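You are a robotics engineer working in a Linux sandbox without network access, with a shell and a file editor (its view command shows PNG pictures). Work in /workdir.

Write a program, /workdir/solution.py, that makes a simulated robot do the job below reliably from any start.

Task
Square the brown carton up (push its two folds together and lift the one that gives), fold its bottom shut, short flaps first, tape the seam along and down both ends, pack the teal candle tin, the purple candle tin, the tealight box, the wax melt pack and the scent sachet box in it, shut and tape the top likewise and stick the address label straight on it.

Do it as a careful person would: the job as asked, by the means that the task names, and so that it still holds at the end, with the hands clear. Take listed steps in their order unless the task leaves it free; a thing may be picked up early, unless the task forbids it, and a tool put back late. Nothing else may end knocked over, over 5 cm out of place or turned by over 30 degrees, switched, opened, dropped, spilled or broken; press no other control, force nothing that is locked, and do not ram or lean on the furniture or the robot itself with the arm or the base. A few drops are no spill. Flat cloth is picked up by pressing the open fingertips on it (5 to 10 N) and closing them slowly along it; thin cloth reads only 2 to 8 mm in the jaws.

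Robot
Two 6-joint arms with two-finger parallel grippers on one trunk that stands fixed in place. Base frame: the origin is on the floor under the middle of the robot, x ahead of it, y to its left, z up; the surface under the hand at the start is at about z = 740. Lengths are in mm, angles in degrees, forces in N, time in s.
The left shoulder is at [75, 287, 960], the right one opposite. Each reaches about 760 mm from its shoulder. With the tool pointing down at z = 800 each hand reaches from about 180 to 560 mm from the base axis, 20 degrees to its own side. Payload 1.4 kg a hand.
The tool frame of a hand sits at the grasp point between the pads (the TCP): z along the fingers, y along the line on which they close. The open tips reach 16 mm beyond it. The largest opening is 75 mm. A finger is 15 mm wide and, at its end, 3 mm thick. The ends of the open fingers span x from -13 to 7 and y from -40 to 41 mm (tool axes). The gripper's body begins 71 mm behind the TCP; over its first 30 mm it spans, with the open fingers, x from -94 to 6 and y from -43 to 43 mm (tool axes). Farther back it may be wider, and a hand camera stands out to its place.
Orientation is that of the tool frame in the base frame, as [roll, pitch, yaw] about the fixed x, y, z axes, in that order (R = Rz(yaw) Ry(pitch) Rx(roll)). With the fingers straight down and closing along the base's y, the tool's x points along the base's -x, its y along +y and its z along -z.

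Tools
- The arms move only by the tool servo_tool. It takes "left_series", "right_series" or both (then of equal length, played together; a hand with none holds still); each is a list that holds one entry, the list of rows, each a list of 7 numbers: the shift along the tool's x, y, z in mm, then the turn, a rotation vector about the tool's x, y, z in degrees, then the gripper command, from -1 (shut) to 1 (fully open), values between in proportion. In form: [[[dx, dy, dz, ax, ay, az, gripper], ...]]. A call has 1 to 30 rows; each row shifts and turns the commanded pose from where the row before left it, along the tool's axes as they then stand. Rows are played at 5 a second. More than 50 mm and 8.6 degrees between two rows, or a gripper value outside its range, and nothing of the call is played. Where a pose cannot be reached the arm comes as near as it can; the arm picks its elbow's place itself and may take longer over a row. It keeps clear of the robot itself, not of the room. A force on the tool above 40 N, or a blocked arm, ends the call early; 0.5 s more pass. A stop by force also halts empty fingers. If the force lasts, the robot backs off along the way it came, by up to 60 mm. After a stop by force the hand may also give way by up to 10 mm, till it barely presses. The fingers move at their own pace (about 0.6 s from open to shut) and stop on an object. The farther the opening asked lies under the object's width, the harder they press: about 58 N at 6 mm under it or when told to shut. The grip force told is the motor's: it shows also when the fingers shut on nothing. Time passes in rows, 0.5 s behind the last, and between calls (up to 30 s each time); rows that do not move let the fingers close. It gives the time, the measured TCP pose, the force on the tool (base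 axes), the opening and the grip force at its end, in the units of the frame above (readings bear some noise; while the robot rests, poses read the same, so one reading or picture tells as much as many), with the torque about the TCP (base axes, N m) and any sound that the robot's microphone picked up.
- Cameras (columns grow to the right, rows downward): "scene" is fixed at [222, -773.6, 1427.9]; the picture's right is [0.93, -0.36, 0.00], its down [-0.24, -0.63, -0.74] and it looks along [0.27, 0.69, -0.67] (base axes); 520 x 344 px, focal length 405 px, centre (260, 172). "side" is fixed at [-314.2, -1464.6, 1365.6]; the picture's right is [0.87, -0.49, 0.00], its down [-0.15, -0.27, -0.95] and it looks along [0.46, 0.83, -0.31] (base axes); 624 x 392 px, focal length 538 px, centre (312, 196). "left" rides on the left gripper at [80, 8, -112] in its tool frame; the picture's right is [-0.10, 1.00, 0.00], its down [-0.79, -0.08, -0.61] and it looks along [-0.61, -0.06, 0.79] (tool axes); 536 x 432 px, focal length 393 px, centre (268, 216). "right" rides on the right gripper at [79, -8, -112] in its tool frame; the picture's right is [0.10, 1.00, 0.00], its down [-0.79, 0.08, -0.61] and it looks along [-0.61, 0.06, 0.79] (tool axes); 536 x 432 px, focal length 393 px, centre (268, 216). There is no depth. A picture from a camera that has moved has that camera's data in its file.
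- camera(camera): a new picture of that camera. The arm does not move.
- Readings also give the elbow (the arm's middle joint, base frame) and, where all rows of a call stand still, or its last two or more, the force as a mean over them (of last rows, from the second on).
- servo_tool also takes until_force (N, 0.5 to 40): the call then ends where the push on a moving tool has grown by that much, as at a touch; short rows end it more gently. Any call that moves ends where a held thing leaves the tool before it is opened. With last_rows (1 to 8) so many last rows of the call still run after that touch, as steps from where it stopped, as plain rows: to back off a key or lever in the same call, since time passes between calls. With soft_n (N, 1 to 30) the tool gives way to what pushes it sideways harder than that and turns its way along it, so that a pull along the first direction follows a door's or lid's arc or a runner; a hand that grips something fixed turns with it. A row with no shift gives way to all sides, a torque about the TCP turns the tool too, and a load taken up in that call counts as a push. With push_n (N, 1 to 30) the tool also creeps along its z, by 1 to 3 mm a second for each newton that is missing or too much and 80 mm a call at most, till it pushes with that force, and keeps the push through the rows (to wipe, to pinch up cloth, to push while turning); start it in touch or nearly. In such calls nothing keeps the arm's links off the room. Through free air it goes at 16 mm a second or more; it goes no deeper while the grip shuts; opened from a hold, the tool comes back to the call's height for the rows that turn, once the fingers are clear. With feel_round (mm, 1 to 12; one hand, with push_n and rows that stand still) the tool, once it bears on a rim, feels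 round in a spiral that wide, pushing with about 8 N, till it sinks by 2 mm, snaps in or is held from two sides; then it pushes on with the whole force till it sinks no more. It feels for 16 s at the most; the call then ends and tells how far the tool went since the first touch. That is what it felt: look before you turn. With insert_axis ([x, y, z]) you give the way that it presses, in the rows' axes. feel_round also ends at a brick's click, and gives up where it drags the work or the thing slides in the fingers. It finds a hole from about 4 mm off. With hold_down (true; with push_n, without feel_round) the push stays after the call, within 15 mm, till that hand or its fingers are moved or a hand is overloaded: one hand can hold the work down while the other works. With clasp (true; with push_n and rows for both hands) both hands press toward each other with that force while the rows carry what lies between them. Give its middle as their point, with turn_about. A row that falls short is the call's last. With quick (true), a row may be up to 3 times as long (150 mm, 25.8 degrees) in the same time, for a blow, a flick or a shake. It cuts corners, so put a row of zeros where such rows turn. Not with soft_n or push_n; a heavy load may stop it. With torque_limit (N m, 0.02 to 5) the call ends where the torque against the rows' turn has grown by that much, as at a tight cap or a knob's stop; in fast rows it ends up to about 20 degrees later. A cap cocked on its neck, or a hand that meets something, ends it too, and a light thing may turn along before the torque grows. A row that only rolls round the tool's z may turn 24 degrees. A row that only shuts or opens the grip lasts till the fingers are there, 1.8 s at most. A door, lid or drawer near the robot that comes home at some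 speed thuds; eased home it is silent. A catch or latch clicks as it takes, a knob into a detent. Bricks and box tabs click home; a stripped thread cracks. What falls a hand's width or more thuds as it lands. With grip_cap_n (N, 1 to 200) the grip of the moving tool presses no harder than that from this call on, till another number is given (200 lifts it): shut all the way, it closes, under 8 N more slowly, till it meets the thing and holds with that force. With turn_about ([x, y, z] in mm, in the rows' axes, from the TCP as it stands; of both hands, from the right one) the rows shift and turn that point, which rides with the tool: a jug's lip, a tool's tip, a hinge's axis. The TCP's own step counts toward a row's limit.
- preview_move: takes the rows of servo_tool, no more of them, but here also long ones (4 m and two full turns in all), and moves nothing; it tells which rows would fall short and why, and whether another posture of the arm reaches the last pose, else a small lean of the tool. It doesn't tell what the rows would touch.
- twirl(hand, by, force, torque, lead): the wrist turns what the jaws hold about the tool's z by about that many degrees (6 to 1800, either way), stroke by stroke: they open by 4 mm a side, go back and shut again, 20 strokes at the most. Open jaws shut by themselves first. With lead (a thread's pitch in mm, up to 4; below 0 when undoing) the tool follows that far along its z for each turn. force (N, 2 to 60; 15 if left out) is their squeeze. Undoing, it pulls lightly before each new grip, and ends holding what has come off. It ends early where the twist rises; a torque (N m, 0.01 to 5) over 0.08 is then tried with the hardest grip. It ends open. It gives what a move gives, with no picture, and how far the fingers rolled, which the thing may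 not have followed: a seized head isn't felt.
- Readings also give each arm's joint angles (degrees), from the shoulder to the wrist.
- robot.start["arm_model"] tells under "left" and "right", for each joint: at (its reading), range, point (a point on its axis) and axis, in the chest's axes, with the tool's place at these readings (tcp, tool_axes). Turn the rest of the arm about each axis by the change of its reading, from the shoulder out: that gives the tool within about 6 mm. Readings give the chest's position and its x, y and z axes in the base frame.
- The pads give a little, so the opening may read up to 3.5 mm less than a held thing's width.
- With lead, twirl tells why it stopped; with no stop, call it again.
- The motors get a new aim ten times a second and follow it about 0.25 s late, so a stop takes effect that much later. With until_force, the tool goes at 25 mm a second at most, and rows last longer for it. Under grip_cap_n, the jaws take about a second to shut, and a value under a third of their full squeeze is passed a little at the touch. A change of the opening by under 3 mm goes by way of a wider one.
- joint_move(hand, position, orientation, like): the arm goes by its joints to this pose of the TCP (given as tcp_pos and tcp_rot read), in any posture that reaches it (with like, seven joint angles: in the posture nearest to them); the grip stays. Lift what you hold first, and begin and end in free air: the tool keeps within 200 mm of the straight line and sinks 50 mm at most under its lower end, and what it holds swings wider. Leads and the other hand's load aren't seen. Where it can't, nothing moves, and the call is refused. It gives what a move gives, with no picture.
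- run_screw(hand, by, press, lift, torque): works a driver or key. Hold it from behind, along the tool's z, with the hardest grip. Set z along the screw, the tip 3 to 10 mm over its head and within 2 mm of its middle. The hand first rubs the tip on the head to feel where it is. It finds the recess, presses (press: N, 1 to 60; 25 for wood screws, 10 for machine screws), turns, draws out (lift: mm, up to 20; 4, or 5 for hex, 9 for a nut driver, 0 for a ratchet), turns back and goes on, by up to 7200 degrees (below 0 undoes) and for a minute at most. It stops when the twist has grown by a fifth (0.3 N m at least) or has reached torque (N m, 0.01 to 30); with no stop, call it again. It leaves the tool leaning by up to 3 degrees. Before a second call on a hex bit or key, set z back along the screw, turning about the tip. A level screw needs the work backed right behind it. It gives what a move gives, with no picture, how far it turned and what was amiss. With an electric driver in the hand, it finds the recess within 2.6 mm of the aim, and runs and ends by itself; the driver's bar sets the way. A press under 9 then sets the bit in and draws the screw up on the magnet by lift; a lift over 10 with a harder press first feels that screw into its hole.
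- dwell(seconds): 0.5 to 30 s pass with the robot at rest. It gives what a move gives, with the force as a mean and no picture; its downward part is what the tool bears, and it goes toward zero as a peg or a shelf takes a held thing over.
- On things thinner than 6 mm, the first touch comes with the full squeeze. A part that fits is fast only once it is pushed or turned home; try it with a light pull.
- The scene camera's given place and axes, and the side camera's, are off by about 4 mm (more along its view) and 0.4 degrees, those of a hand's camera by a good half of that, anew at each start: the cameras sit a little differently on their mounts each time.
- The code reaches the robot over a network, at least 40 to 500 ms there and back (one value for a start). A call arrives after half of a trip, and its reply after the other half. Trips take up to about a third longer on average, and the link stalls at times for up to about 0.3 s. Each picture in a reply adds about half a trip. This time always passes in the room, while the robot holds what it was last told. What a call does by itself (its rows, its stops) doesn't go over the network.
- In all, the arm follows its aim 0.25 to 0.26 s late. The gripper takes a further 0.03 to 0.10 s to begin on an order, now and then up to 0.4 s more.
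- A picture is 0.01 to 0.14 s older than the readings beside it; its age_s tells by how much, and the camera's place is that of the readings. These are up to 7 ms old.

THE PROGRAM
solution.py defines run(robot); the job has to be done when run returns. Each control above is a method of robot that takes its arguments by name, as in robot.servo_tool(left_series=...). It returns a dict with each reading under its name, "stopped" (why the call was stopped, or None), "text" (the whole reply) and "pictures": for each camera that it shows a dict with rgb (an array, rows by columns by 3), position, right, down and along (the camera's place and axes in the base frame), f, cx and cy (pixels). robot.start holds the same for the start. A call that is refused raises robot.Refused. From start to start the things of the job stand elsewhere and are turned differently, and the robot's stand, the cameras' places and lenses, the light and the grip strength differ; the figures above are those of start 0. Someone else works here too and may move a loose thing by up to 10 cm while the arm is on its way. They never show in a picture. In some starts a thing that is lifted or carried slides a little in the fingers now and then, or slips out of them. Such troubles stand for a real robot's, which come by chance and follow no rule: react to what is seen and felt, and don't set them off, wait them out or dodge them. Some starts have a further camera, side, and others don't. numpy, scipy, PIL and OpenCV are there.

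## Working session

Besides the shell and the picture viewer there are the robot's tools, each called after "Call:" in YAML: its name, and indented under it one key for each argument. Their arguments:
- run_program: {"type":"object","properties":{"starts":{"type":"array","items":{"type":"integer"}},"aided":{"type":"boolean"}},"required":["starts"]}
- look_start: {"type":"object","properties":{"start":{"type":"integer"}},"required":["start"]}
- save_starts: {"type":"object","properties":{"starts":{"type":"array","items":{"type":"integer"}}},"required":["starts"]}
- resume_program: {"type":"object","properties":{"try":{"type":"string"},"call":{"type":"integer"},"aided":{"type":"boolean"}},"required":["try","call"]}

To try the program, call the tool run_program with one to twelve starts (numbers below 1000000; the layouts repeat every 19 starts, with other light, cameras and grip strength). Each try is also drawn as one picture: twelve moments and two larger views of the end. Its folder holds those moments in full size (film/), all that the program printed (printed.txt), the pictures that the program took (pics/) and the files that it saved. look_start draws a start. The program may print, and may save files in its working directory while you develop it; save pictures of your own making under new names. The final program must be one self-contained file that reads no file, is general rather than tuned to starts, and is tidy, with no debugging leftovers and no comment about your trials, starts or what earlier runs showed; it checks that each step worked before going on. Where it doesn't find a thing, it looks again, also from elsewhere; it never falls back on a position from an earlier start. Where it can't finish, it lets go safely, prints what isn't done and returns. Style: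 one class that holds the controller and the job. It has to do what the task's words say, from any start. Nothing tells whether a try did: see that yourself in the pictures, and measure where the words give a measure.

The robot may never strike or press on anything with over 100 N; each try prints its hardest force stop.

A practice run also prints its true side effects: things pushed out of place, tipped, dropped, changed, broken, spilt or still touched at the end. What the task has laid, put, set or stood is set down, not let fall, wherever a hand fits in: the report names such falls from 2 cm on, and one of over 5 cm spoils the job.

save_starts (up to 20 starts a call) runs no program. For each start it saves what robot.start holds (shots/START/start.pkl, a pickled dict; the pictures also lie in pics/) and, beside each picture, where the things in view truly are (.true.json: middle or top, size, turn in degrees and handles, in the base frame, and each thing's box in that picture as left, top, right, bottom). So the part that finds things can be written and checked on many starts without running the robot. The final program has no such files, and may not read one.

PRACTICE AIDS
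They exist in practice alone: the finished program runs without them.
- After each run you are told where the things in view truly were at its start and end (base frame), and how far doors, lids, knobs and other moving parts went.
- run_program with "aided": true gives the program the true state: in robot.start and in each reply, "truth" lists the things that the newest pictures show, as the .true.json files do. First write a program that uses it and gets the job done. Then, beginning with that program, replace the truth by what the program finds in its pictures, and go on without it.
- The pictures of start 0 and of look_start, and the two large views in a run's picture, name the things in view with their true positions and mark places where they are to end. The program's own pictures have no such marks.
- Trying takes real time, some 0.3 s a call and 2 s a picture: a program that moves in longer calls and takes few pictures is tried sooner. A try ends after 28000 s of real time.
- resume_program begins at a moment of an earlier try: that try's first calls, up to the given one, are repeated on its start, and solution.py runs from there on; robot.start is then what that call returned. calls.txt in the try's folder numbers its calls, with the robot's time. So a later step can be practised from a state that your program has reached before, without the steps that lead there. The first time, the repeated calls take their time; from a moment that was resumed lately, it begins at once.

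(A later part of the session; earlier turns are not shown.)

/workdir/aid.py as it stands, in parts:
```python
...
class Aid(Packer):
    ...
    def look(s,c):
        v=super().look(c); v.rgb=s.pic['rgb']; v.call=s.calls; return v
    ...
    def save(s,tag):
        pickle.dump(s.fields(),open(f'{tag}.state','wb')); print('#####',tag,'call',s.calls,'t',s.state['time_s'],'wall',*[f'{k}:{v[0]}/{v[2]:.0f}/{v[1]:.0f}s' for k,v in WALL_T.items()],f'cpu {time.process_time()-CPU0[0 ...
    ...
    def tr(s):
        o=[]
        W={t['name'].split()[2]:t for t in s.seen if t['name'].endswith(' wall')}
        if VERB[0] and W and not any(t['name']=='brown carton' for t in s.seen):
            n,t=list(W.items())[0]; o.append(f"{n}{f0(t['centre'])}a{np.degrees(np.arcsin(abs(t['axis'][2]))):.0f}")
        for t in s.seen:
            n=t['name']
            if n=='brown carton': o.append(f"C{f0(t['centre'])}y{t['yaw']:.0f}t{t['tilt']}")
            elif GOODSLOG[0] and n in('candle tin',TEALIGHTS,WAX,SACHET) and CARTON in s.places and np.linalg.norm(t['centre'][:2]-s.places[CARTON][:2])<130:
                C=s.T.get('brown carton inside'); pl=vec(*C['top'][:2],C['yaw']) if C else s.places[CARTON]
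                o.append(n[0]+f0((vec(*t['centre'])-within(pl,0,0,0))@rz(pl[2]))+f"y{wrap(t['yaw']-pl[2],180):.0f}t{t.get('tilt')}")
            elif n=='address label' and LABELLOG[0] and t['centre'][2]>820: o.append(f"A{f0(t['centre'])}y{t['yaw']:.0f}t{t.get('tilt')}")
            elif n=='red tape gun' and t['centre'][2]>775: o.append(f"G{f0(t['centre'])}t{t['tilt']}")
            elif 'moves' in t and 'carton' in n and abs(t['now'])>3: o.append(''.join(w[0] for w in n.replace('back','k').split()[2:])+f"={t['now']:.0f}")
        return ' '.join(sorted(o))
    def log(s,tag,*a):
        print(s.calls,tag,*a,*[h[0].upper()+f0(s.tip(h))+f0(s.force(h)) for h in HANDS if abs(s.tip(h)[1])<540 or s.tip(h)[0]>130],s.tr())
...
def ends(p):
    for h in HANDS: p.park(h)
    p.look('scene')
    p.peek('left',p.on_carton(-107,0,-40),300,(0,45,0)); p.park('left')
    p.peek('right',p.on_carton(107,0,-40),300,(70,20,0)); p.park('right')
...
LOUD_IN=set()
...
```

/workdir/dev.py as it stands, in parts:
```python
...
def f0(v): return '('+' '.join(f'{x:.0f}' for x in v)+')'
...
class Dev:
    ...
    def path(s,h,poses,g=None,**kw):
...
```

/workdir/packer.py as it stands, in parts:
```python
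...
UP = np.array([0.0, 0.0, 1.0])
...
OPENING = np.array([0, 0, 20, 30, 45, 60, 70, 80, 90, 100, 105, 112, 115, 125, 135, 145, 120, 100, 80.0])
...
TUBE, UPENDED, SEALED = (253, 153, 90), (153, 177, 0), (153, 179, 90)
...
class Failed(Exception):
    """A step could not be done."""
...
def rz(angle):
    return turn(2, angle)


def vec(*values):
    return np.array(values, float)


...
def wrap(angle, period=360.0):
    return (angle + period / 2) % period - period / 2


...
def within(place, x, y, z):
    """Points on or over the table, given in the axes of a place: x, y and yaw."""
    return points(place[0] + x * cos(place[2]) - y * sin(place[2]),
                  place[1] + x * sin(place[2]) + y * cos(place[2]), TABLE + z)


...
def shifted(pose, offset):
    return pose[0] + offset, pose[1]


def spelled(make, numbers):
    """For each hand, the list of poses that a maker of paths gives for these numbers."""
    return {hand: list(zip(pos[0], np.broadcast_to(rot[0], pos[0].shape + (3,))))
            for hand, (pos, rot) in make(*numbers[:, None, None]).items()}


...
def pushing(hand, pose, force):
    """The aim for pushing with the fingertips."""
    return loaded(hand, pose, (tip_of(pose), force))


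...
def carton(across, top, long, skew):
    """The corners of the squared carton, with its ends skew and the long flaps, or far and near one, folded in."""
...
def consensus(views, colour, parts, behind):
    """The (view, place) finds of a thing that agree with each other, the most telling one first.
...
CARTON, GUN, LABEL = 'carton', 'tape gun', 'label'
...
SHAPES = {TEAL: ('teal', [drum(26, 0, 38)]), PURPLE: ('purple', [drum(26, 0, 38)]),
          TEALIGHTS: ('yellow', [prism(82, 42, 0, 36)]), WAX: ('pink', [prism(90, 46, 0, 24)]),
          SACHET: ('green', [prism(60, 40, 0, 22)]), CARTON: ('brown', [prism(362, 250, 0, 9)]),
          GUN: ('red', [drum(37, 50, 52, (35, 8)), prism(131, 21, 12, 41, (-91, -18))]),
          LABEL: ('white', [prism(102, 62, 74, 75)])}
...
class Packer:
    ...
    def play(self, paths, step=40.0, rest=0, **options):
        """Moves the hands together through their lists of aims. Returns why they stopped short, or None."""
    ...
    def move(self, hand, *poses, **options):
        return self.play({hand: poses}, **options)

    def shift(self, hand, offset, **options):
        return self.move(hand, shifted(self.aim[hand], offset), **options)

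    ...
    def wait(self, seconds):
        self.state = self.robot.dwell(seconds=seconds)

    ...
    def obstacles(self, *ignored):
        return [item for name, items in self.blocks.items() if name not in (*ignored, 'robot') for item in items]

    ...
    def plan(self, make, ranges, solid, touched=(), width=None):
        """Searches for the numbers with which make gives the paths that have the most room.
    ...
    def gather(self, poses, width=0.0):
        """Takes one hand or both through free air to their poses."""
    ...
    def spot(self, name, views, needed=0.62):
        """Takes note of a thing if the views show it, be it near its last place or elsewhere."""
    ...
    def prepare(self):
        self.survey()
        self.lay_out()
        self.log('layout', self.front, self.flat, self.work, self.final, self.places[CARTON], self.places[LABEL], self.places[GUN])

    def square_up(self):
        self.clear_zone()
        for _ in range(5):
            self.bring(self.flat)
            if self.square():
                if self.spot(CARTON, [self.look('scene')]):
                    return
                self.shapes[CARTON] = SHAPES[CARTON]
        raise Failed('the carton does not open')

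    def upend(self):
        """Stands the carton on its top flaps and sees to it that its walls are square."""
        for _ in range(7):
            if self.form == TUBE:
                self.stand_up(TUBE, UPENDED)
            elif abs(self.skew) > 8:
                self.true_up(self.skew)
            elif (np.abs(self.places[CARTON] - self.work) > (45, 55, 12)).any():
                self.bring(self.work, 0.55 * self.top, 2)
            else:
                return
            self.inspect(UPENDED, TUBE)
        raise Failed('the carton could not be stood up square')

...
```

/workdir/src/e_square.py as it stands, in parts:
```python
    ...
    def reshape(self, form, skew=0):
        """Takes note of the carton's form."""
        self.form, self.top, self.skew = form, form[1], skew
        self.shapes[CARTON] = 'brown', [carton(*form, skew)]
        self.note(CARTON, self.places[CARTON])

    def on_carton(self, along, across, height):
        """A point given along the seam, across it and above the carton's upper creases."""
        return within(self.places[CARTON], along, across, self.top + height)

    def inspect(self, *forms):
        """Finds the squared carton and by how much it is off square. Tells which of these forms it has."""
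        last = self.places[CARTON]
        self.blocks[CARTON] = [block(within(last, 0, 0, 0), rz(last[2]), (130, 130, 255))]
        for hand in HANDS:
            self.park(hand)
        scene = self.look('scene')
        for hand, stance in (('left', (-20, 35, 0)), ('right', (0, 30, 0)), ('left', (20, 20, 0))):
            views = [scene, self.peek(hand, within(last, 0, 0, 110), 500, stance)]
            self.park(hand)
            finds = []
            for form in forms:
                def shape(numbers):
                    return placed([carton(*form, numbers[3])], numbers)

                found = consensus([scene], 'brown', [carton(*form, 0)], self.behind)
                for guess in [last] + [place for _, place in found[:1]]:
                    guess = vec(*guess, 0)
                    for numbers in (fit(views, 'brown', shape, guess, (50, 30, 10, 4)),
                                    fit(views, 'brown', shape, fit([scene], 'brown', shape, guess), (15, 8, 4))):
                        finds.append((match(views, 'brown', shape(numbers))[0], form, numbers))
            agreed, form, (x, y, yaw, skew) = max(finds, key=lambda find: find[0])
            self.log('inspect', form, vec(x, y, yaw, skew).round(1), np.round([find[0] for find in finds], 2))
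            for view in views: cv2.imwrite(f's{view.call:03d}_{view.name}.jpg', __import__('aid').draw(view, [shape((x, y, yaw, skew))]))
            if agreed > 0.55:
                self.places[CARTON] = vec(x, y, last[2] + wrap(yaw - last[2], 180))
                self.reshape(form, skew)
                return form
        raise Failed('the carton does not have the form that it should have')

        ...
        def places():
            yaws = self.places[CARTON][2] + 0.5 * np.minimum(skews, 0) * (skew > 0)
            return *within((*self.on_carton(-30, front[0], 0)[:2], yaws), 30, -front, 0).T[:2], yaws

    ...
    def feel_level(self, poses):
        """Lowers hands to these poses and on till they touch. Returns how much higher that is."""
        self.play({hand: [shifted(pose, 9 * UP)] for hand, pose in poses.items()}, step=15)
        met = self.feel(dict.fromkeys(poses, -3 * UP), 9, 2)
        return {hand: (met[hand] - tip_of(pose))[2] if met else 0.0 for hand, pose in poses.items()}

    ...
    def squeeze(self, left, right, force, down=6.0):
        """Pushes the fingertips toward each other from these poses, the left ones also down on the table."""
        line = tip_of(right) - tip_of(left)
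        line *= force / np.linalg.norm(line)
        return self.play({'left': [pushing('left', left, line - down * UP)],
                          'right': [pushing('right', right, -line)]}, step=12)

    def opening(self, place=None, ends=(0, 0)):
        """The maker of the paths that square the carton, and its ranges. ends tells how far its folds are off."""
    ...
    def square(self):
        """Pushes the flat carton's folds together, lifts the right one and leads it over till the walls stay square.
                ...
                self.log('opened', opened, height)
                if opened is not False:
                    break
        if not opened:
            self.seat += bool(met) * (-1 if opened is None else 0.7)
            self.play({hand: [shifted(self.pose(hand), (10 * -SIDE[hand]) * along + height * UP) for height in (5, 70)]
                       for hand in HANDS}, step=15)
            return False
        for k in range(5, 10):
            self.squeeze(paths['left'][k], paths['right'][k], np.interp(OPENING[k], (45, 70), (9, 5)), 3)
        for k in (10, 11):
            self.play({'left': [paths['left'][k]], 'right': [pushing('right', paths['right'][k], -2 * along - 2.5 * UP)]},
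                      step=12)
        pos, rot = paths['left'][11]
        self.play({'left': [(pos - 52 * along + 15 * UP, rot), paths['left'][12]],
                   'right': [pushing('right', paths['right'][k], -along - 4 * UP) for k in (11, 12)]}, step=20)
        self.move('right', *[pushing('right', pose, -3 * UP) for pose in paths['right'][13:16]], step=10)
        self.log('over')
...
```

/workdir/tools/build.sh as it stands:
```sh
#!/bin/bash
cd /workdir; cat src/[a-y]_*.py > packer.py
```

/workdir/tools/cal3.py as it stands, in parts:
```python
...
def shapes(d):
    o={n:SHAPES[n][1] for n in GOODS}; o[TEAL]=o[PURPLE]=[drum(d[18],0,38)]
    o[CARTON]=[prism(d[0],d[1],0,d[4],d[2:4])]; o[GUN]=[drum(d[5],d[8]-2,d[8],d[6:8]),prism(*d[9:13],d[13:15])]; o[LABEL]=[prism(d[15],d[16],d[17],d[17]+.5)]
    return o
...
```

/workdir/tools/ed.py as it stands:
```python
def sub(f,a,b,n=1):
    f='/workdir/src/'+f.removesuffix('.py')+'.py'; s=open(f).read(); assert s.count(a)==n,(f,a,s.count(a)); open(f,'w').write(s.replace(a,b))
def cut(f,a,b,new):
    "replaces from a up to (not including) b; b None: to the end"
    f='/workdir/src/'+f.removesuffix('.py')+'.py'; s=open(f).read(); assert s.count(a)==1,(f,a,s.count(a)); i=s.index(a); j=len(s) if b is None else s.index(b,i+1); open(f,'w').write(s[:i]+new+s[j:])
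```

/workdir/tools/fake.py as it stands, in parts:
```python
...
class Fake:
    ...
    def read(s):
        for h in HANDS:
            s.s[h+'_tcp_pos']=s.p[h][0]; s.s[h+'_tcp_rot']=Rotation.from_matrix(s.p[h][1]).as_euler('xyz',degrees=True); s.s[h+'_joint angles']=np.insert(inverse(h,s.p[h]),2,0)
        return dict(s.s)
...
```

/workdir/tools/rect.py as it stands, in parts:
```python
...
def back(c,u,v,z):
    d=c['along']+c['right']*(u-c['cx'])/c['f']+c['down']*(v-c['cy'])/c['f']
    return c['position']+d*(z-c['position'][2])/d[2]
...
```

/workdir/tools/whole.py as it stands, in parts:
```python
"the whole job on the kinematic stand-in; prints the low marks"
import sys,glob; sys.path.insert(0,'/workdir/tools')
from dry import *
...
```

```bash
cd /workdir; cat > view/e1.py <<'E'
import sys; sys.path.insert(0,'/workdir/tools')
from ed import *
cut('e_square',"        for k in range(5, 10):\n            self.squeeze(paths['left'][k]",None,'''        self.lead_over(paths, along, 5)
        self.places[CARTON] = vec(*within(place, ends[0] - 60, 0, 0)[:2], place[2])
        self.reshape(TUBE)
        return True

    def lead_over(self, paths, along, first):
        """Leads the right fold on from a station of the paths, and well over, since the walls spring back."""
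        for k in range(first, 10):
            self.squeeze(paths['left'][k], paths['right'][k], np.interp(OPENING[k], (45, 70), (9, 5)), 3)
        for k in (10, 11):
            self.play({'left': [paths['left'][k]], 'right': [pushing('right', paths['right'][k], -2 * along - 2.5 * UP)]},
                      step=12)
        pos, rot = paths['left'][11]
        self.play({'left': [(pos - 52 * along + 15 * UP, rot), paths['left'][12]],
                   'right': [pushing('right', paths['right'][k], -along - 4 * UP) for k in (11, 12)]}, step=20)
        self.move('right', *[pushing('right', pose, -3 * UP) for pose in paths['right'][13:16]], step=10)
        self.log('over')
        self.wait(2)
        self.move('right', *paths['right'][16:], step=12)
        self.shift('right', 40 * UP + 30 * along)
        self.log('squared')

    def reopen(self):
        """Leads a carton over once more whose walls have sunk back half way."""
        along = rz(self.places[CARTON][2])[:, 0]
        first = np.clip(np.searchsorted(OPENING[:10], 85 - self.skew), 3, 8)
        make, ranges = self.opening(vec(*self.on_carton(79, 0, 0)[:2], self.places[CARTON][2]))
        numbers, mark = self.plan(make, ranges, self.obstacles('table', CARTON), self.blocks['table'], 0)
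        if mark < -0.6:
            raise Failed('there is no room for the hands at the carton')
        paths = spelled(make, numbers)
        beside = shifted(paths['right'][first], 35 * along - 8 * UP)
        self.gather({'left': paths['left'][0], 'right': shifted(beside, 70 * UP)})
        level = self.feel_level({'left': paths['left'][1]})['left']
        paths['left'] = [shifted(pose, level * UP) for pose in paths['left']]
        self.move('right', beside, step=15)
        self.lead_over(paths, along, first)
        self.reshape(TUBE)
''')
sub('e_square',"""                found = consensus([scene], 'brown', [carton(*form, 0)], self.behind)
                for guess in [last] + [place for _, place in found[:1]]:
                    guess = vec(*guess, 0)
""","""                guesses = [vec(*last, 0)]
                for skew in (0, 45, -45)[:3 if form == TUBE else 1]:
                    guesses += [vec(*place[:2], last[2] + wrap(place[2] - last[2], 180), skew) for _, place
                                in consensus([scene], 'brown', [carton(*form, skew)], self.behind)[:1]]
                for guess in guesses:
""")
sub('e_square',"vec(x, y, last[2] + wrap(yaw - last[2], 180))\n                self.reshape(form, skew)","vec(x, y, yaw)\n                self.reshape(form, skew)")
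sub('h_job',"""            if self.square():
                if self.spot(CARTON, [self.look('scene')]):
                    return
                self.shapes[CARTON] = SHAPES[CARTON]
""","""            if self.square():
                scene = self.look('scene')
                if not self.spot(CARTON, [scene], 0.8):
                    self.shapes[CARTON] = SHAPES[CARTON]
                    if self.spot(CARTON, [scene], 0.8):
                        continue
                    self.inspect(TUBE)
                return
""")
sub('h_job',"""            if self.form == TUBE:
                self.stand_up""","""            if self.form == TUBE and self.skew > 18:
                self.reopen()
            elif self.form == TUBE:
                self.stand_up""")
E
python3 view/e1.py; sed -n '/def feel_level/,/def slide/p' src/e_square.py; python3 - <<'E'
s=open('/workdir/aid.py').read()
s=s.replace("            elif n=='address label' and LABELLOG","            elif n=='address label' and 800<t['centre'][2]<819 and np.abs(s.__dict__.setdefault('lab0',t['centre'])-vec(*t['centre'])).max()>3: o.append(f\"FEEDER{f0(vec(*t['centre'])-s.lab0)}\")\n            elif n=='address label' and LABELLOG")
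open('/workdir/aid.py','w').write(s)
E
cat > tools/x1.py <<'E'
import sys; sys.path.insert(0,'/workdir')
from aid import *
class A(Aid):
    test=0
    def lead_over(s,paths,along,first):
        if s.test:
            s.test=0
            for k in range(first, 9): s.squeeze(paths['left'][k], paths['right'][k], np.interp(OPENING[k], (45, 70), (9, 5)), 3)
            s.play({'right':[shifted(paths['right'][k],30*along+15*UP) for k in (8,6,4)]},step=12); s.shift('right',70*UP); s.shift('left',70*UP-20*along)
        else: super().lead_over(paths,along,first)
@main
def run(robot):
    p=A(robot); p.prepare(); p.log('start')
    tight=p.places[LABEL][0]<470 and p.front<190
    p.test=not tight
    if tight: LOUD_IN.update(('square','drag'))
    p.square_up(); p.save('square'); p.upend(); p.save('upend')
E
tools/build.sh; cp tools/x1.py solution.py
```

```text
    def feel_level(self, poses):
        """Lowers hands to these poses and on till they touch. Returns how much higher that is."""
        self.play({hand: [shifted(pose, 9 * UP)] for hand, pose in poses.items()}, step=15)
        met = self.feel(dict.fromkeys(poses, -3 * UP), 9, 2)
        return {hand: (met[hand] - tip_of(pose))[2] if met else 0.0 for hand, pose in poses.items()}

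    def slide(self, name, make, ranges, width, press):
```

Call:
run_program:
  starts: [22,40,41,59,25,30,31]
  aided: true

```text
start 22: the program ran to its end; ended at 370 s after 182 calls; force stops 0; side effects: none; picture: runs/106_start22/film.png
truly, at the start (base frame, mm): candle tin middle [203.0, 81.0, 759.0], turned -15.0 degrees; brown carton inside top [292.0, -186.0, 818.0], turned -103.0 degrees; candle tin middle [323.0, 153.0, 759.0], turned 108.0 degrees; tealight box middle [321.0, 30.0, 758.0], turned 119.0 degrees; wax melt pack middle [260.0, 268.0, 752.0], turned -99.0 degrees; scent sachet box middle [470.0, 159.0, 751.0], turned -96.0 degrees; address label middle [408.0, 43.0, 815.0], turned -88.0 degrees; brown carton left bottom flap middle [260.0, -148.0, 748.0], turned to 0.0 degrees (shut 90.0, open 0.0); brown carton left wall middle [342.0, -167.0, 748.0], turned to 2.0 degrees (shut 90.0, open 0.0); brown carton front bottom flap middle [249.0, -176.0, 742.0], turned to 0.0 degrees (shut 90.0, open 0.0); brown carton left top flap middle [425.0, -187.0, 748.0], turned to 0.0 degrees (shut 90.0, open 0.0); brown carton front top flap middle [422.0, -217.0, 742.0], turned to 0.0 degrees (shut 90.0, open 0.0); brown carton back bottom flap middle [214.0, -322.0, 751.0], turned to 0.0 degrees (shut 90.0, open 0.0); brown carton back wall middle [301.0, -342.0, 751.0], turned to 178.0 degrees (shut 90.0, open 0.0); brown carton right bottom flap middle [211.0, -352.0, 744.0], turned to -0.0 degrees (shut 90.0, open 0.0); brown carton right wall middle [294.0, -372.0, 744.0], turned to 2.0 degrees (shut 90.0, open 0.0)
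truly, at the end (base frame, mm): brown carton middle [322.0, -205.0, 866.0], turned -61.0 degrees; brown carton inside top [389.0, -167.0, 911.0], turned -61.0 degrees; candle tin middle [323.0, 153.0, 759.0], turned 108.0 degrees; tealight box middle [323.0, 77.0, 758.0], turned 89.0 degrees; wax melt pack middle [260.0, 268.0, 752.0], turned -99.0 degrees; address label middle [421.0, 98.0, 815.0], turned -109.0 degrees; red tape gun middle [378.0, -592.0, 769.0], turned 14.0 degrees; brown carton front bottom flap middle [323.0, -205.0, 955.0], turned to 0.3 degrees (shut 90.0, open 0.0)
truly, parts that move: brown carton left bottom flap turns from 90 (shut) to 0 (open) degrees: 0 at the start, 0 to 0 on the way, 0 at the end; brown carton left wall turns from 90 (shut) to 0 (open) degrees: 2 at the start, 2 to 135 on the way, 82.3 at the end; brown carton front bottom flap turns from 90 (shut) to 0 (open) degrees: 0 at the start, 0 to 0.3 on the way, 0.3 at the end; brown carton left top flap turns from 90 (shut) to 0 (open) degrees: 0 at the start, 0 to 0 on the way, 0 at the end; brown carton front top flap turns from 90 (shut) to 0 (open) degrees: 0 at the start, 0 to 1.4 on the way, 1.4 at the end; brown carton back bottom flap turns from 90 (shut) to 0 (open) degrees: 0 at the start, -13.8 to 0 on the way, -1.3 at the end; brown carton back wall turns from 90 (shut) to 0 (open) degrees: 178 at the start, 45 to 178 on the way, 97.7 at the end; brown carton right bottom flap turns from 90 (shut) to 0 (open) degrees: -0 at the start, -0 to -0 on the way, -0 at the end

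start 40: the program ran to its end; ended at 365 s after 212 calls; force stops 0; side effects: none; picture: runs/106_start40/film.png
truly, at the start (base frame, mm): brown carton middle [323.0, -225.0, 742.0], turned -90.0 degrees; candle tin middle [361.0, 0.0, 759.0], turned -98.0 degrees; brown carton inside top [278.0, -225.0, 818.0], turned -90.0 degrees; candle tin middle [392.0, 83.0, 759.0], turned 67.0 degrees; tealight box middle [497.0, -110.0, 758.0], turned -101.0 degrees; wax melt pack middle [379.0, 208.0, 752.0], turned -154.0 degrees; scent sachet box middle [230.0, 93.0, 751.0], turned 160.0 degrees; address label middle [466.0, 10.0, 815.0], turned -90.0 degrees; brown carton left wall middle [323.0, -195.0, 748.0], turned to 2.0 degrees (shut 90.0, open 0.0); brown carton left bottom flap middle [238.0, -195.0, 748.0], turned to 0.0 degrees (shut 90.0, open 0.0); brown carton front bottom flap middle [234.0, -225.0, 742.0], turned to 0.0 degrees (shut 90.0, open 0.0); brown carton left top flap middle [408.0, -195.0, 748.0], turned to 0.0 degrees (shut 90.0, open 0.0); brown carton front top flap middle [412.0, -225.0, 742.0], turned to 0.0 degrees (shut 90.0, open 0.0); brown carton back wall middle [323.0, -375.0, 751.0], turned to 178.0 degrees (shut 90.0, open 0.0); brown carton back bottom flap middle [234.0, -375.0, 751.0], turned to 0.0 degrees (shut 90.0, open 0.0); brown carton back top flap middle [412.0, -375.0, 751.0], turned to 0.0 degrees (shut 90.0, open 0.0)
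truly, at the end (base frame, mm): brown carton middle [333.0, -184.0, 742.0], turned -87.0 degrees; candle tin middle [317.0, 86.0, 759.0], turned -63.0 degrees; brown carton inside top [288.0, -187.0, 818.0], turned -87.0 degrees; candle tin middle [392.0, 83.0, 759.0], turned 67.0 degrees; tealight box middle [249.0, -30.0, 758.0], turned -99.0 degrees; wax melt pack middle [379.0, 208.0, 752.0], turned -154.0 degrees; scent sachet box middle [230.0, 93.0, 751.0], turned 160.0 degrees; address label middle [466.0, 10.0, 815.0], turned -90.0 degrees; brown carton right bottom flap middle [256.0, -359.0, 779.0], turned to 0.0 degrees (shut 90.0, open 0.0); brown carton back bottom flap middle [250.0, -319.0, 820.0], turned to 0.0 degrees (shut 90.0, open 0.0); red tape gun middle [357.0, -626.0, 769.0], turned 10.0 degrees; brown carton right wall middle [341.0, -355.0, 779.0], turned to 29.6 degrees (shut 90.0, open 0.0); brown carton back wall middle [339.0, -315.0, 820.0], turned to 150.4 degrees (shut 90.0, open 0.0); brown carton right top flap middle [426.0, -351.0, 779.0], turned to 0.0 degrees (shut 90.0, open 0.0); brown carton back top flap middle [428.0, -310.0, 820.0], turned to 0.0 degrees (shut 90.0, open 0.0); brown carton front bottom flap middle [244.0, -189.0, 742.0], turned to 0.8 degrees (shut 90.0, open 0.0)
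truly, parts that move: brown carton left wall turns from 90 (shut) to 0 (open) degrees: 2 at the start, 2 to 86.9 on the way, 29.6 at the end; brown carton left bottom flap turns from 90 (shut) to 0 (open) degrees: 0 at the start, 0 to 0 on the way, 0 at the end; brown carton front bottom flap turns from 90 (shut) to 0 (open) degrees: 0 at the start, 0 to 0.8 on the way, 0.8 at the end; brown carton left top flap turns from 90 (shut) to 0 (open) degrees: 0 at the start, 0 to 0 on the way, 0 at the end; brown carton front top flap turns from 90 (shut) to 0 (open) degrees: 0 at the start, 0 to 0.1 on the way, 0.1 at the end; brown carton back wall turns from 90 (shut) to 0 (open) degrees: 178 at the start, 93.1 to 178 on the way, 150.4 at the end; brown carton back bottom flap turns from 90 (shut) to 0 (open) degrees: 0 at the start, 0 to 0 on the way, 0 at the end; brown carton back top flap turns from 90 (shut) to 0 (open) degrees: 0 at the start, 0 to 0 on the way, 0 at the end
EXC

start 41: the program ran to its end; ended at 367 s after 214 calls; force stops 1, the hardest at 52 N; side effects: none; picture: runs/106_start41/film.png
truly, at the start (base frame, mm): brown carton middle [335.0, -197.0, 742.0], turned -103.0 degrees; candle tin middle [203.0, 81.0, 759.0], turned -15.0 degrees; brown carton inside top [292.0, -186.0, 818.0], turned -103.0 degrees; candle tin middle [323.0, 153.0, 759.0], turned 108.0 degrees; tealight box middle [321.0, 30.0, 758.0], turned 119.0 degrees; wax melt pack middle [260.0, 268.0, 752.0], turned -99.0 degrees; scent sachet box middle [470.0, 159.0, 751.0], turned -96.0 degrees; address label middle [408.0, 43.0, 815.0], turned -88.0 degrees; brown carton left wall middle [342.0, -167.0, 748.0], turned to 2.0 degrees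 (shut 90.0, open 0.0); brown carton left top flap middle [425.0, -187.0, 748.0], turned to 0.0 degrees (shut 90.0, open 0.0); brown carton front top flap middle [422.0, -217.0, 742.0], turned to 0.0 degrees (shut 90.0, open 0.0); brown carton left bottom flap middle [260.0, -148.0, 748.0], turned to 0.0 degrees (shut 90.0, open 0.0); brown carton front bottom flap middle [249.0, -176.0, 742.0], turned to 0.0 degrees (shut 90.0, open 0.0); label feeder middle [441.0, 44.0, 777.0], turned -88.0 degrees; brown carton back wall middle [301.0, -342.0, 751.0], turned to 178.0 degrees (shut 90.0, open 0.0); brown carton back top flap middle [387.0, -363.0, 751.0], turned to 0.0 degrees (shut 90.0, open 0.0)
truly, at the end (base frame, mm): brown carton middle [300.0, -232.0, 742.0], turned -99.0 degrees; candle tin middle [203.0, 81.0, 759.0], turned -15.0 degrees; brown carton inside top [256.0, -225.0, 818.0], turned -99.0 degrees; candle tin middle [323.0, 153.0, 759.0], turned 108.0 degrees; tealight box middle [326.0, 63.0, 758.0], turned 104.0 degrees; wax melt pack middle [260.0, 268.0, 752.0], turned -99.0 degrees; scent sachet box middle [479.0, 176.0, 751.0], turned -99.0 degrees; address label middle [421.0, 96.0, 815.0], turned -104.0 degrees; brown carton back bottom flap middle [188.0, -366.0, 754.0], turned to -0.1 degrees (shut 90.0, open 0.0); brown carton right wall middle [271.0, -410.0, 746.0], turned to 3.0 degrees (shut 90.0, open 0.0); brown carton back wall middle [276.0, -380.0, 754.0], turned to 177.0 degrees (shut 90.0, open 0.0); red tape gun middle [378.0, -592.0, 769.0], turned 14.0 degrees; brown carton back top flap middle [363.0, -394.0, 754.0], turned to 0.0 degrees (shut 90.0, open 0.0); brown carton front bottom flap middle [212.0, -218.0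, 742.0], turned to 0.5 degrees (shut 90.0, open 0.0)
truly, parts that move: brown carton left wall turns from 90 (shut) to 0 (open) degrees: 2 at the start, 2 to 19.9 on the way, 3 at the end; brown carton left top flap turns from 90 (shut) to 0 (open) degrees: 0 at the start, -0.1 to 0 on the way, -0.1 at the end; brown carton front top flap turns from 90 (shut) to 0 (open) degrees: 0 at the start, 0 to 0.5 on the way, 0.5 at the end; brown carton left bottom flap turns from 90 (shut) to 0 (open) degrees: 0 at the start, -4.1 to 0 on the way, -0.5 at the end; brown carton front bottom flap turns from 90 (shut) to 0 (open) degrees: 0 at the start, 0 to 1 on the way, 0.5 at the end; brown carton back wall turns from 90 (shut) to 0 (open) degrees: 178 at the start, 160.1 to 178 on the way, 177 at the end; brown carton back top flap turns from 90 (shut) to 0 (open) degrees: 0 at the start, 0 to 0 on the way, 0 at the end; brown carton right bottom flap turns from 90 (shut) to 0 (open) degrees: -0 at the start, -9.7 to 0.5 on the way, 0.5 at the end
EXC

start 59: the program ran to its end; ended at 272 s after 156 calls; force stops 0; side effects: none; picture: runs/106_start59/film.png
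truly, at the start (base frame, mm): brown carton middle [323.0, -225.0, 742.0], turned -90.0 degrees; candle tin middle [361.0, 0.0, 759.0], turned -98.0 degrees; brown carton inside top [278.0, -225.0, 818.0], turned -90.0 degrees; candle tin middle [392.0, 83.0, 759.0], turned 67.0 degrees; tealight box middle [497.0, -110.0, 758.0], turned -101.0 degrees; wax melt pack middle [379.0, 208.0, 752.0], turned -154.0 degrees; scent sachet box middle [230.0, 93.0, 751.0], turned 160.0 degrees; address label middle [466.0, 10.0, 815.0], turned -90.0 degrees; brown carton left wall middle [323.0, -195.0, 748.0], turned to 2.0 degrees (shut 90.0, open 0.0); brown carton left top flap middle [408.0, -195.0, 748.0], turned to 0.0 degrees (shut 90.0, open 0.0); brown carton left bottom flap middle [238.0, -195.0, 748.0], turned to 0.0 degrees (shut 90.0, open 0.0); brown carton front top flap middle [412.0, -225.0, 742.0], turned to 0.0 degrees (shut 90.0, open 0.0); brown carton front bottom flap middle [234.0, -225.0, 742.0], turned to 0.0 degrees (shut 90.0, open 0.0); brown carton back wall middle [323.0, -375.0, 751.0], turned to 178.0 degrees (shut 90.0, open 0.0); brown carton back top flap middle [412.0, -375.0, 751.0], turned to 0.0 degrees (shut 90.0, open 0.0); brown carton back bottom flap middle [234.0, -375.0, 751.0], turned to 0.0 degrees (shut 90.0, open 0.0)
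truly, at the end (base frame, mm): brown carton middle [312.0, -191.0, 742.0], turned -92.0 degrees; candle tin middle [320.0, 85.0, 759.0], turned -149.0 degrees; brown carton inside top [268.0, -190.0, 818.0], turned -92.0 degrees; candle tin middle [392.0, 83.0, 759.0], turned 67.0 degrees; tealight box middle [263.0, -31.0, 758.0], turned -108.0 degrees; wax melt pack middle [379.0, 208.0, 752.0], turned -154.0 degrees; scent sachet box middle [230.0, 93.0, 751.0], turned 160.0 degrees; address label middle [466.0, 10.0, 815.0], turned -90.0 degrees; brown carton right bottom flap middle [223.0, -363.0, 773.0], turned to -0.0 degrees (shut 90.0, open 0.0); brown carton back bottom flap middle [220.0, -325.0, 808.0], turned to 0.0 degrees (shut 90.0, open 0.0); brown carton right wall middle [307.0, -365.0, 773.0], turned to 24.4 degrees (shut 90.0, open 0.0); brown carton back wall middle [308.0, -328.0, 808.0], turned to 155.6 degrees (shut 90.0, open 0.0); red tape gun middle [357.0, -626.0, 769.0], turned 10.0 degrees; brown carton right top flap middle [392.0, -367.0, 773.0], turned to -0.0 degrees (shut 90.0, open 0.0); brown carton back top flap middle [397.0, -330.0, 808.0], turned to 0.0 degrees (shut 90.0, open 0.0); brown carton front bottom flap middle [223.0, -189.0, 742.0], turned to 0.9 degrees (shut 90.0, open 0.0)
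truly, parts that move: brown carton left wall turns from 90 (shut) to 0 (open) degrees: 2 at the start, 2 to 77.2 on the way, 24.4 at the end; brown carton left top flap turns from 90 (shut) to 0 (open) degrees: 0 at the start, 0 to 0 on the way, 0 at the end; brown carton left bottom flap turns from 90 (shut) to 0 (open) degrees: 0 at the start, 0 to 0 on the way, 0 at the end; brown carton front top flap turns from 90 (shut) to 0 (open) degrees: 0 at the start, 0 to 0.6 on the way, 0.6 at the end; brown carton front bottom flap turns from 90 (shut) to 0 (open) degrees: 0 at the start, 0 to 0.9 on the way, 0.9 at the end; brown carton back wall turns from 90 (shut) to 0 (open) degrees: 178 at the start, 102.8 to 178 on the way, 155.6 at the end; brown carton back top flap turns from 90 (shut) to 0 (open) degrees: 0 at the start, 0 to 0 on the way, 0 at the end; brown carton back bottom flap turns from 90 (shut) to 0 (open) degrees: 0 at the start, 0 to 0 on the way, 0 at the end
EXC

start 25: the program ran to its end; ended at 442 s after 237 calls; force stops 0; side effects: none; picture: runs/106_start25/film.png
truly, at the start (base frame, mm): brown carton middle [358.0, -112.0, 742.0], turned -81.0 degrees; candle tin middle [275.0, 85.0, 759.0], turned -64.0 degrees; brown carton inside top [314.0, -119.0, 818.0], turned -81.0 degrees; candle tin middle [392.0, 316.0, 759.0], turned 105.0 degrees; tealight box middle [418.0, 120.0, 758.0], turned -86.0 degrees; wax melt pack middle [321.0, 178.0, 752.0], turned 166.0 degrees; scent sachet box middle [493.0, 246.0, 751.0], turned 130.0 degrees; address label middle [575.0, 28.0, 815.0], turned -72.0 degrees; brown carton left bottom flap middle [270.0, -95.0, 748.0], turned to 0.0 degrees (shut 90.0, open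 0.0); brown carton front bottom flap middle [270.0, -125.0, 742.0], turned to 0.0 degrees (shut 90.0, open 0.0); brown carton left wall middle [354.0, -82.0, 748.0], turned to 2.0 degrees (shut 90.0, open 0.0); brown carton left top flap middle [438.0, -69.0, 748.0], turned to 0.0 degrees (shut 90.0, open 0.0); brown carton front top flap middle [446.0, -99.0, 742.0], turned to 0.0 degrees (shut 90.0, open 0.0); brown carton back bottom flap middle [293.0, -273.0, 751.0], turned to 0.0 degrees (shut 90.0, open 0.0); brown carton back wall middle [381.0, -260.0, 751.0], turned to 178.0 degrees (shut 90.0, open 0.0); label feeder middle [606.0, 38.0, 777.0], turned -72.0 degrees
truly, at the end (base frame, mm): brown carton middle [382.0, -197.0, 742.0], turned -92.0 degrees; candle tin middle [275.0, 85.0, 759.0], turned -64.0 degrees; brown carton inside top [338.0, -196.0, 818.0], turned -92.0 degrees; candle tin middle [392.0, 316.0, 759.0], turned 105.0 degrees; tealight box middle [435.0, 191.0, 758.0], turned -17.0 degrees; wax melt pack middle [321.0, 178.0, 752.0], turned 166.0 degrees; scent sachet box middle [493.0, 246.0, 751.0], turned 130.0 degrees; address label middle [575.0, 28.0, 815.0], turned -72.0 degrees; brown carton right bottom flap middle [293.0, -364.0, 782.0], turned to -0.0 degrees (shut 90.0, open 0.0); brown carton back bottom flap middle [290.0, -321.0, 826.0], turned to 0.0 degrees (shut 90.0, open 0.0); brown carton right wall middle [378.0, -366.0, 783.0], turned to 32.6 degrees (shut 90.0, open 0.0); brown carton back wall middle [379.0, -323.0, 826.0], turned to 147.4 degrees (shut 90.0, open 0.0)
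truly, parts that move: brown carton left bottom flap turns from 90 (shut) to 0 (open) degrees: 0 at the start, 0 to 0 on the way, 0 at the end; brown carton front bottom flap turns from 90 (shut) to 0 (open) degrees: 0 at the start, 0 to 0.5 on the way, 0.5 at the end; brown carton left wall turns from 90 (shut) to 0 (open) degrees: 2 at the start, 2 to 95.4 on the way, 32.6 at the end; brown carton left top flap turns from 90 (shut) to 0 (open) degrees: 0 at the start, 0 to 0 on the way, 0 at the end; brown carton front top flap turns from 90 (shut) to 0 (open) degrees: 0 at the start, 0 to 0.8 on the way, 0.7 at the end; brown carton back bottom flap turns from 90 (shut) to 0 (open) degrees: 0 at the start, 0 to 0 on the way, 0 at the end; brown carton back wall turns from 90 (shut) to 0 (open) degrees: 178 at the start, 84.6 to 178 on the way, 147.4 at the end; brown carton right bottom flap turns from 90 (shut) to 0 (open) degrees: -0 at the start, -0 to -0 on the way, -0 at the end
EXC

start 30: the program ran to its end; ended at 491 s after 236 calls; force stops 0; side effects: none; picture: runs/106_start30/film.png
truly, at the start (base frame, mm): brown carton middle [469.0, -156.0, 742.0], turned -123.0 degrees; candle tin middle [301.0, 254.0, 759.0], turned 69.0 degrees; brown carton inside top [431.0, -132.0, 818.0], turned -123.0 degrees; candle tin middle [277.0, 49.0, 759.0], turned 20.0 degrees; tealight box middle [432.0, 309.0, 758.0], turned -101.0 degrees; wax melt pack middle [538.0, 231.0, 752.0], turned -24.0 degrees; scent sachet box middle [255.0, 154.0, 751.0], turned 80.0 degrees; address label middle [516.0, 110.0, 815.0], turned -90.0 degrees; brown carton front bottom flap middle [394.0, -108.0, 742.0], turned to 0.0 degrees (shut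 90.0, open 0.0); brown carton left bottom flap middle [414.0, -85.0, 748.0], turned to 0.0 degrees (shut 90.0, open 0.0); brown carton back bottom flap middle [313.0, -234.0, 751.0], turned to 0.0 degrees (shut 90.0, open 0.0); brown carton left wall middle [485.0, -131.0, 748.0], turned to 2.0 degrees (shut 90.0, open 0.0); brown carton right bottom flap middle [300.0, -261.0, 744.0], turned to -0.0 degrees (shut 90.0, open 0.0); brown carton back wall middle [387.0, -282.0, 751.0], turned to 178.0 degrees (shut 90.0, open 0.0); brown carton left top flap middle [556.0, -177.0, 748.0], turned to 0.0 degrees (shut 90.0, open 0.0); brown carton front top flap middle [543.0, -205.0, 742.0], turned to 0.0 degrees (shut 90.0, open 0.0)
truly, at the end (base frame, mm): brown carton middle [367.0, -219.0, 742.0], turned -96.0 degrees; candle tin middle [301.0, 254.0, 759.0], turned 69.0 degrees; brown carton inside top [322.0, -214.0, 818.0], turned -96.0 degrees; candle tin middle [277.0, 49.0, 759.0], turned 20.0 degrees; tealight box middle [432.0, 309.0, 758.0], turned -101.0 degrees; wax melt pack middle [538.0, 231.0, 752.0], turned -24.0 degrees; scent sachet box middle [255.0, 154.0, 751.0], turned 80.0 degrees; address label middle [516.0, 110.0, 815.0], turned -90.0 degrees; brown carton right bottom flap middle [264.0, -378.0, 783.0], turned to 0.0 degrees (shut 90.0, open 0.0); brown carton back bottom flap middle [265.0, -335.0, 827.0], turned to 0.0 degrees (shut 90.0, open 0.0); brown carton back wall middle [353.0, -344.0, 827.0], turned to 147.1 degrees (shut 90.0, open 0.0); red tape gun middle [407.0, -526.0, 769.0], turned 10.0 degrees; brown carton right top flap middle [433.0, -396.0, 783.0], turned to -0.0 degrees (shut 90.0, open 0.0)
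truly, parts that move: brown carton front bottom flap turns from 90 (shut) to 0 (open) degrees: 0 at the start, 0 to 0.4 on the way, 0.4 at the end; brown carton left bottom flap turns from 90 (shut) to 0 (open) degrees: 0 at the start, 0 to 0 on the way, 0 at the end; brown carton back bottom flap turns from 90 (shut) to 0 (open) degrees: 0 at the start, 0 to 0 on the way, 0 at the end; brown carton left wall turns from 90 (shut) to 0 (open) degrees: 2 at the start, 2 to 95.1 on the way, 32.9 at the end; brown carton right bottom flap turns from 90 (shut) to 0 (open) degrees: -0 at the start, -0 to -0 on the way, 0 at the end; brown carton back wall turns from 90 (shut) to 0 (open) degrees: 178 at the start, 84.9 to 178 on the way, 147.1 at the end; brown carton left top flap turns from 90 (shut) to 0 (open) degrees: 0 at the start, 0 to 0 on the way, 0 at the end; brown carton front top flap turns from 90 (shut) to 0 (open) degrees: 0 at the start, 0 to 0.2 on the way, 0.2 at the end
EXC

start 31: the program ran to its end; ended at 380 s after 168 calls; force stops 0; side effects: none; picture: runs/106_start31/film.png
truly, at the start (base frame, mm): brown carton middle [433.0, -73.0, 742.0], turned -102.0 degrees; candle tin middle [444.0, 102.0, 759.0], turned 40.0 degrees; brown carton inside top [390.0, -63.0, 818.0], turned -102.0 degrees; candle tin middle [323.0, 332.0, 759.0], turned -118.0 degrees; tealight box middle [436.0, 209.0, 758.0], turned 96.0 degrees; wax melt pack middle [335.0, 241.0, 752.0], turned 2.0 degrees; scent sachet box middle [550.0, 281.0, 751.0], turned -16.0 degrees; address label middle [592.0, 104.0, 815.0], turned -90.0 degrees; brown carton front bottom flap middle [346.0, -54.0, 742.0], turned to 0.0 degrees (shut 90.0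, open 0.0); brown carton left bottom flap middle [356.0, -25.0, 748.0], turned to 0.0 degrees (shut 90.0, open 0.0); brown carton back bottom flap middle [315.0, -200.0, 751.0], turned to 0.0 degrees (shut 90.0, open 0.0); brown carton right bottom flap middle [312.0, -231.0, 744.0], turned to -0.0 degrees (shut 90.0, open 0.0); brown carton left wall middle [439.0, -43.0, 748.0], turned to 2.0 degrees (shut 90.0, open 0.0); brown carton back wall middle [401.0, -219.0, 751.0], turned to 178.0 degrees (shut 90.0, open 0.0); brown carton right wall middle [395.0, -249.0, 744.0], turned to 2.0 degrees (shut 90.0, open 0.0); brown carton left top flap middle [523.0, -61.0, 748.0], turned to 0.0 degrees (shut 90.0, open 0.0)
truly, at the end (base frame, mm): brown carton middle [390.0, -210.0, 742.0], turned -94.0 degrees; candle tin middle [445.0, 114.0, 759.0], turned 40.0 degrees; brown carton inside top [346.0, -207.0, 818.0], turned -94.0 degrees; candle tin middle [323.0, 332.0, 759.0], turned -118.0 degrees; tealight box middle [436.0, 209.0, 758.0], turned 96.0 degrees; wax melt pack middle [335.0, 241.0, 752.0], turned 2.0 degrees; scent sachet box middle [550.0, 281.0, 751.0], turned -16.0 degrees; address label middle [592.0, 104.0, 815.0], turned -90.0 degrees; brown carton right bottom flap middle [294.0, -372.0, 784.0], turned to 0.0 degrees (shut 90.0, open 0.0); brown carton back bottom flap middle [293.0, -329.0, 829.0], turned to 0.0 degrees (shut 90.0, open 0.0); brown carton right wall middle [379.0, -378.0, 784.0], turned to 33.6 degrees (shut 90.0, open 0.0); brown carton back wall middle [382.0, -335.0, 829.0], turned to 146.4 degrees (shut 90.0, open 0.0)
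truly, parts that move: brown carton front bottom flap turns from 90 (shut) to 0 (open) degrees: 0 at the start, 0 to 0.1 on the way, 0.1 at the end; brown carton left bottom flap turns from 90 (shut) to 0 (open) degrees: 0 at the start, 0 to 0 on the way, 0 at the end; brown carton back bottom flap turns from 90 (shut) to 0 (open) degrees: 0 at the start, 0 to 0 on the way, 0 at the end; brown carton right bottom flap turns from 90 (shut) to 0 (open) degrees: -0 at the start, -0 to -0 on the way, 0 at the end; brown carton left wall turns from 90 (shut) to 0 (open) degrees: 2 at the start, 2 to 95.1 on the way, 33.6 at the end; brown carton back wall turns from 90 (shut) to 0 (open) degrees: 178 at the start, 84.9 to 178 on the way, 146.4 at the end; brown carton right wall turns from 90 (shut) to 0 (open) degrees: 2 at the start, 2 to 34.7 on the way, 33.6 at the end; brown carton left top flap turns from 90 (shut) to 0 (open) degrees: 0 at the start, 0 to 0 on the way, 0 at the end
EXC
```

```bash
cd /workdir; ls runs | tail -20; wc -l src/*; cat tools/x1.py | tail -60
```

```text
104_start31
105_start19
105_start21
105_start22
105_start25
105_start26
105_start27
105_start31
105_start33
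105_start35
105_start37
105_start40
105_start41
106_start22
106_start25
106_start30
106_start31
106_start40
106_start41
106_start59
      0 src/__pycache__
    325 src/a_head.py
    291 src/a_sight.py
    326 src/b_motion.py
    220 src/c_survey.py
    265 src/d_goods.py
    414 src/e_square.py
    390 src/f_carton.py
    122 src/g_label.py
    146 src/h_job.py
   2499 total
import sys; sys.path.insert(0,'/workdir')
from aid import *
class A(Aid):
    test=0
    def lead_over(s,paths,along,first):
        if s.test:
            s.test=0
            for k in range(first, 9): s.squeeze(paths['left'][k], paths['right'][k], np.interp(OPENING[k], (45, 70), (9, 5)), 3)
            s.play({'right':[shifted(paths['right'][k],30*along+15*UP) for k in (8,6,4)]},step=12); s.shift('right',70*UP); s.shift('left',70*UP-20*along)
        else: super().lead_over(paths,along,first)
@main
def run(robot):
    p=A(robot); p.prepare(); p.log('start')
    tight=p.places[LABEL][0]<470 and p.front<190
    p.test=not tight
    if tight: LOUD_IN.update(('square','drag'))
    p.square_up(); p.save('square'); p.upend(); p.save('upend')wc: src/__pycache__: Is a directory
```

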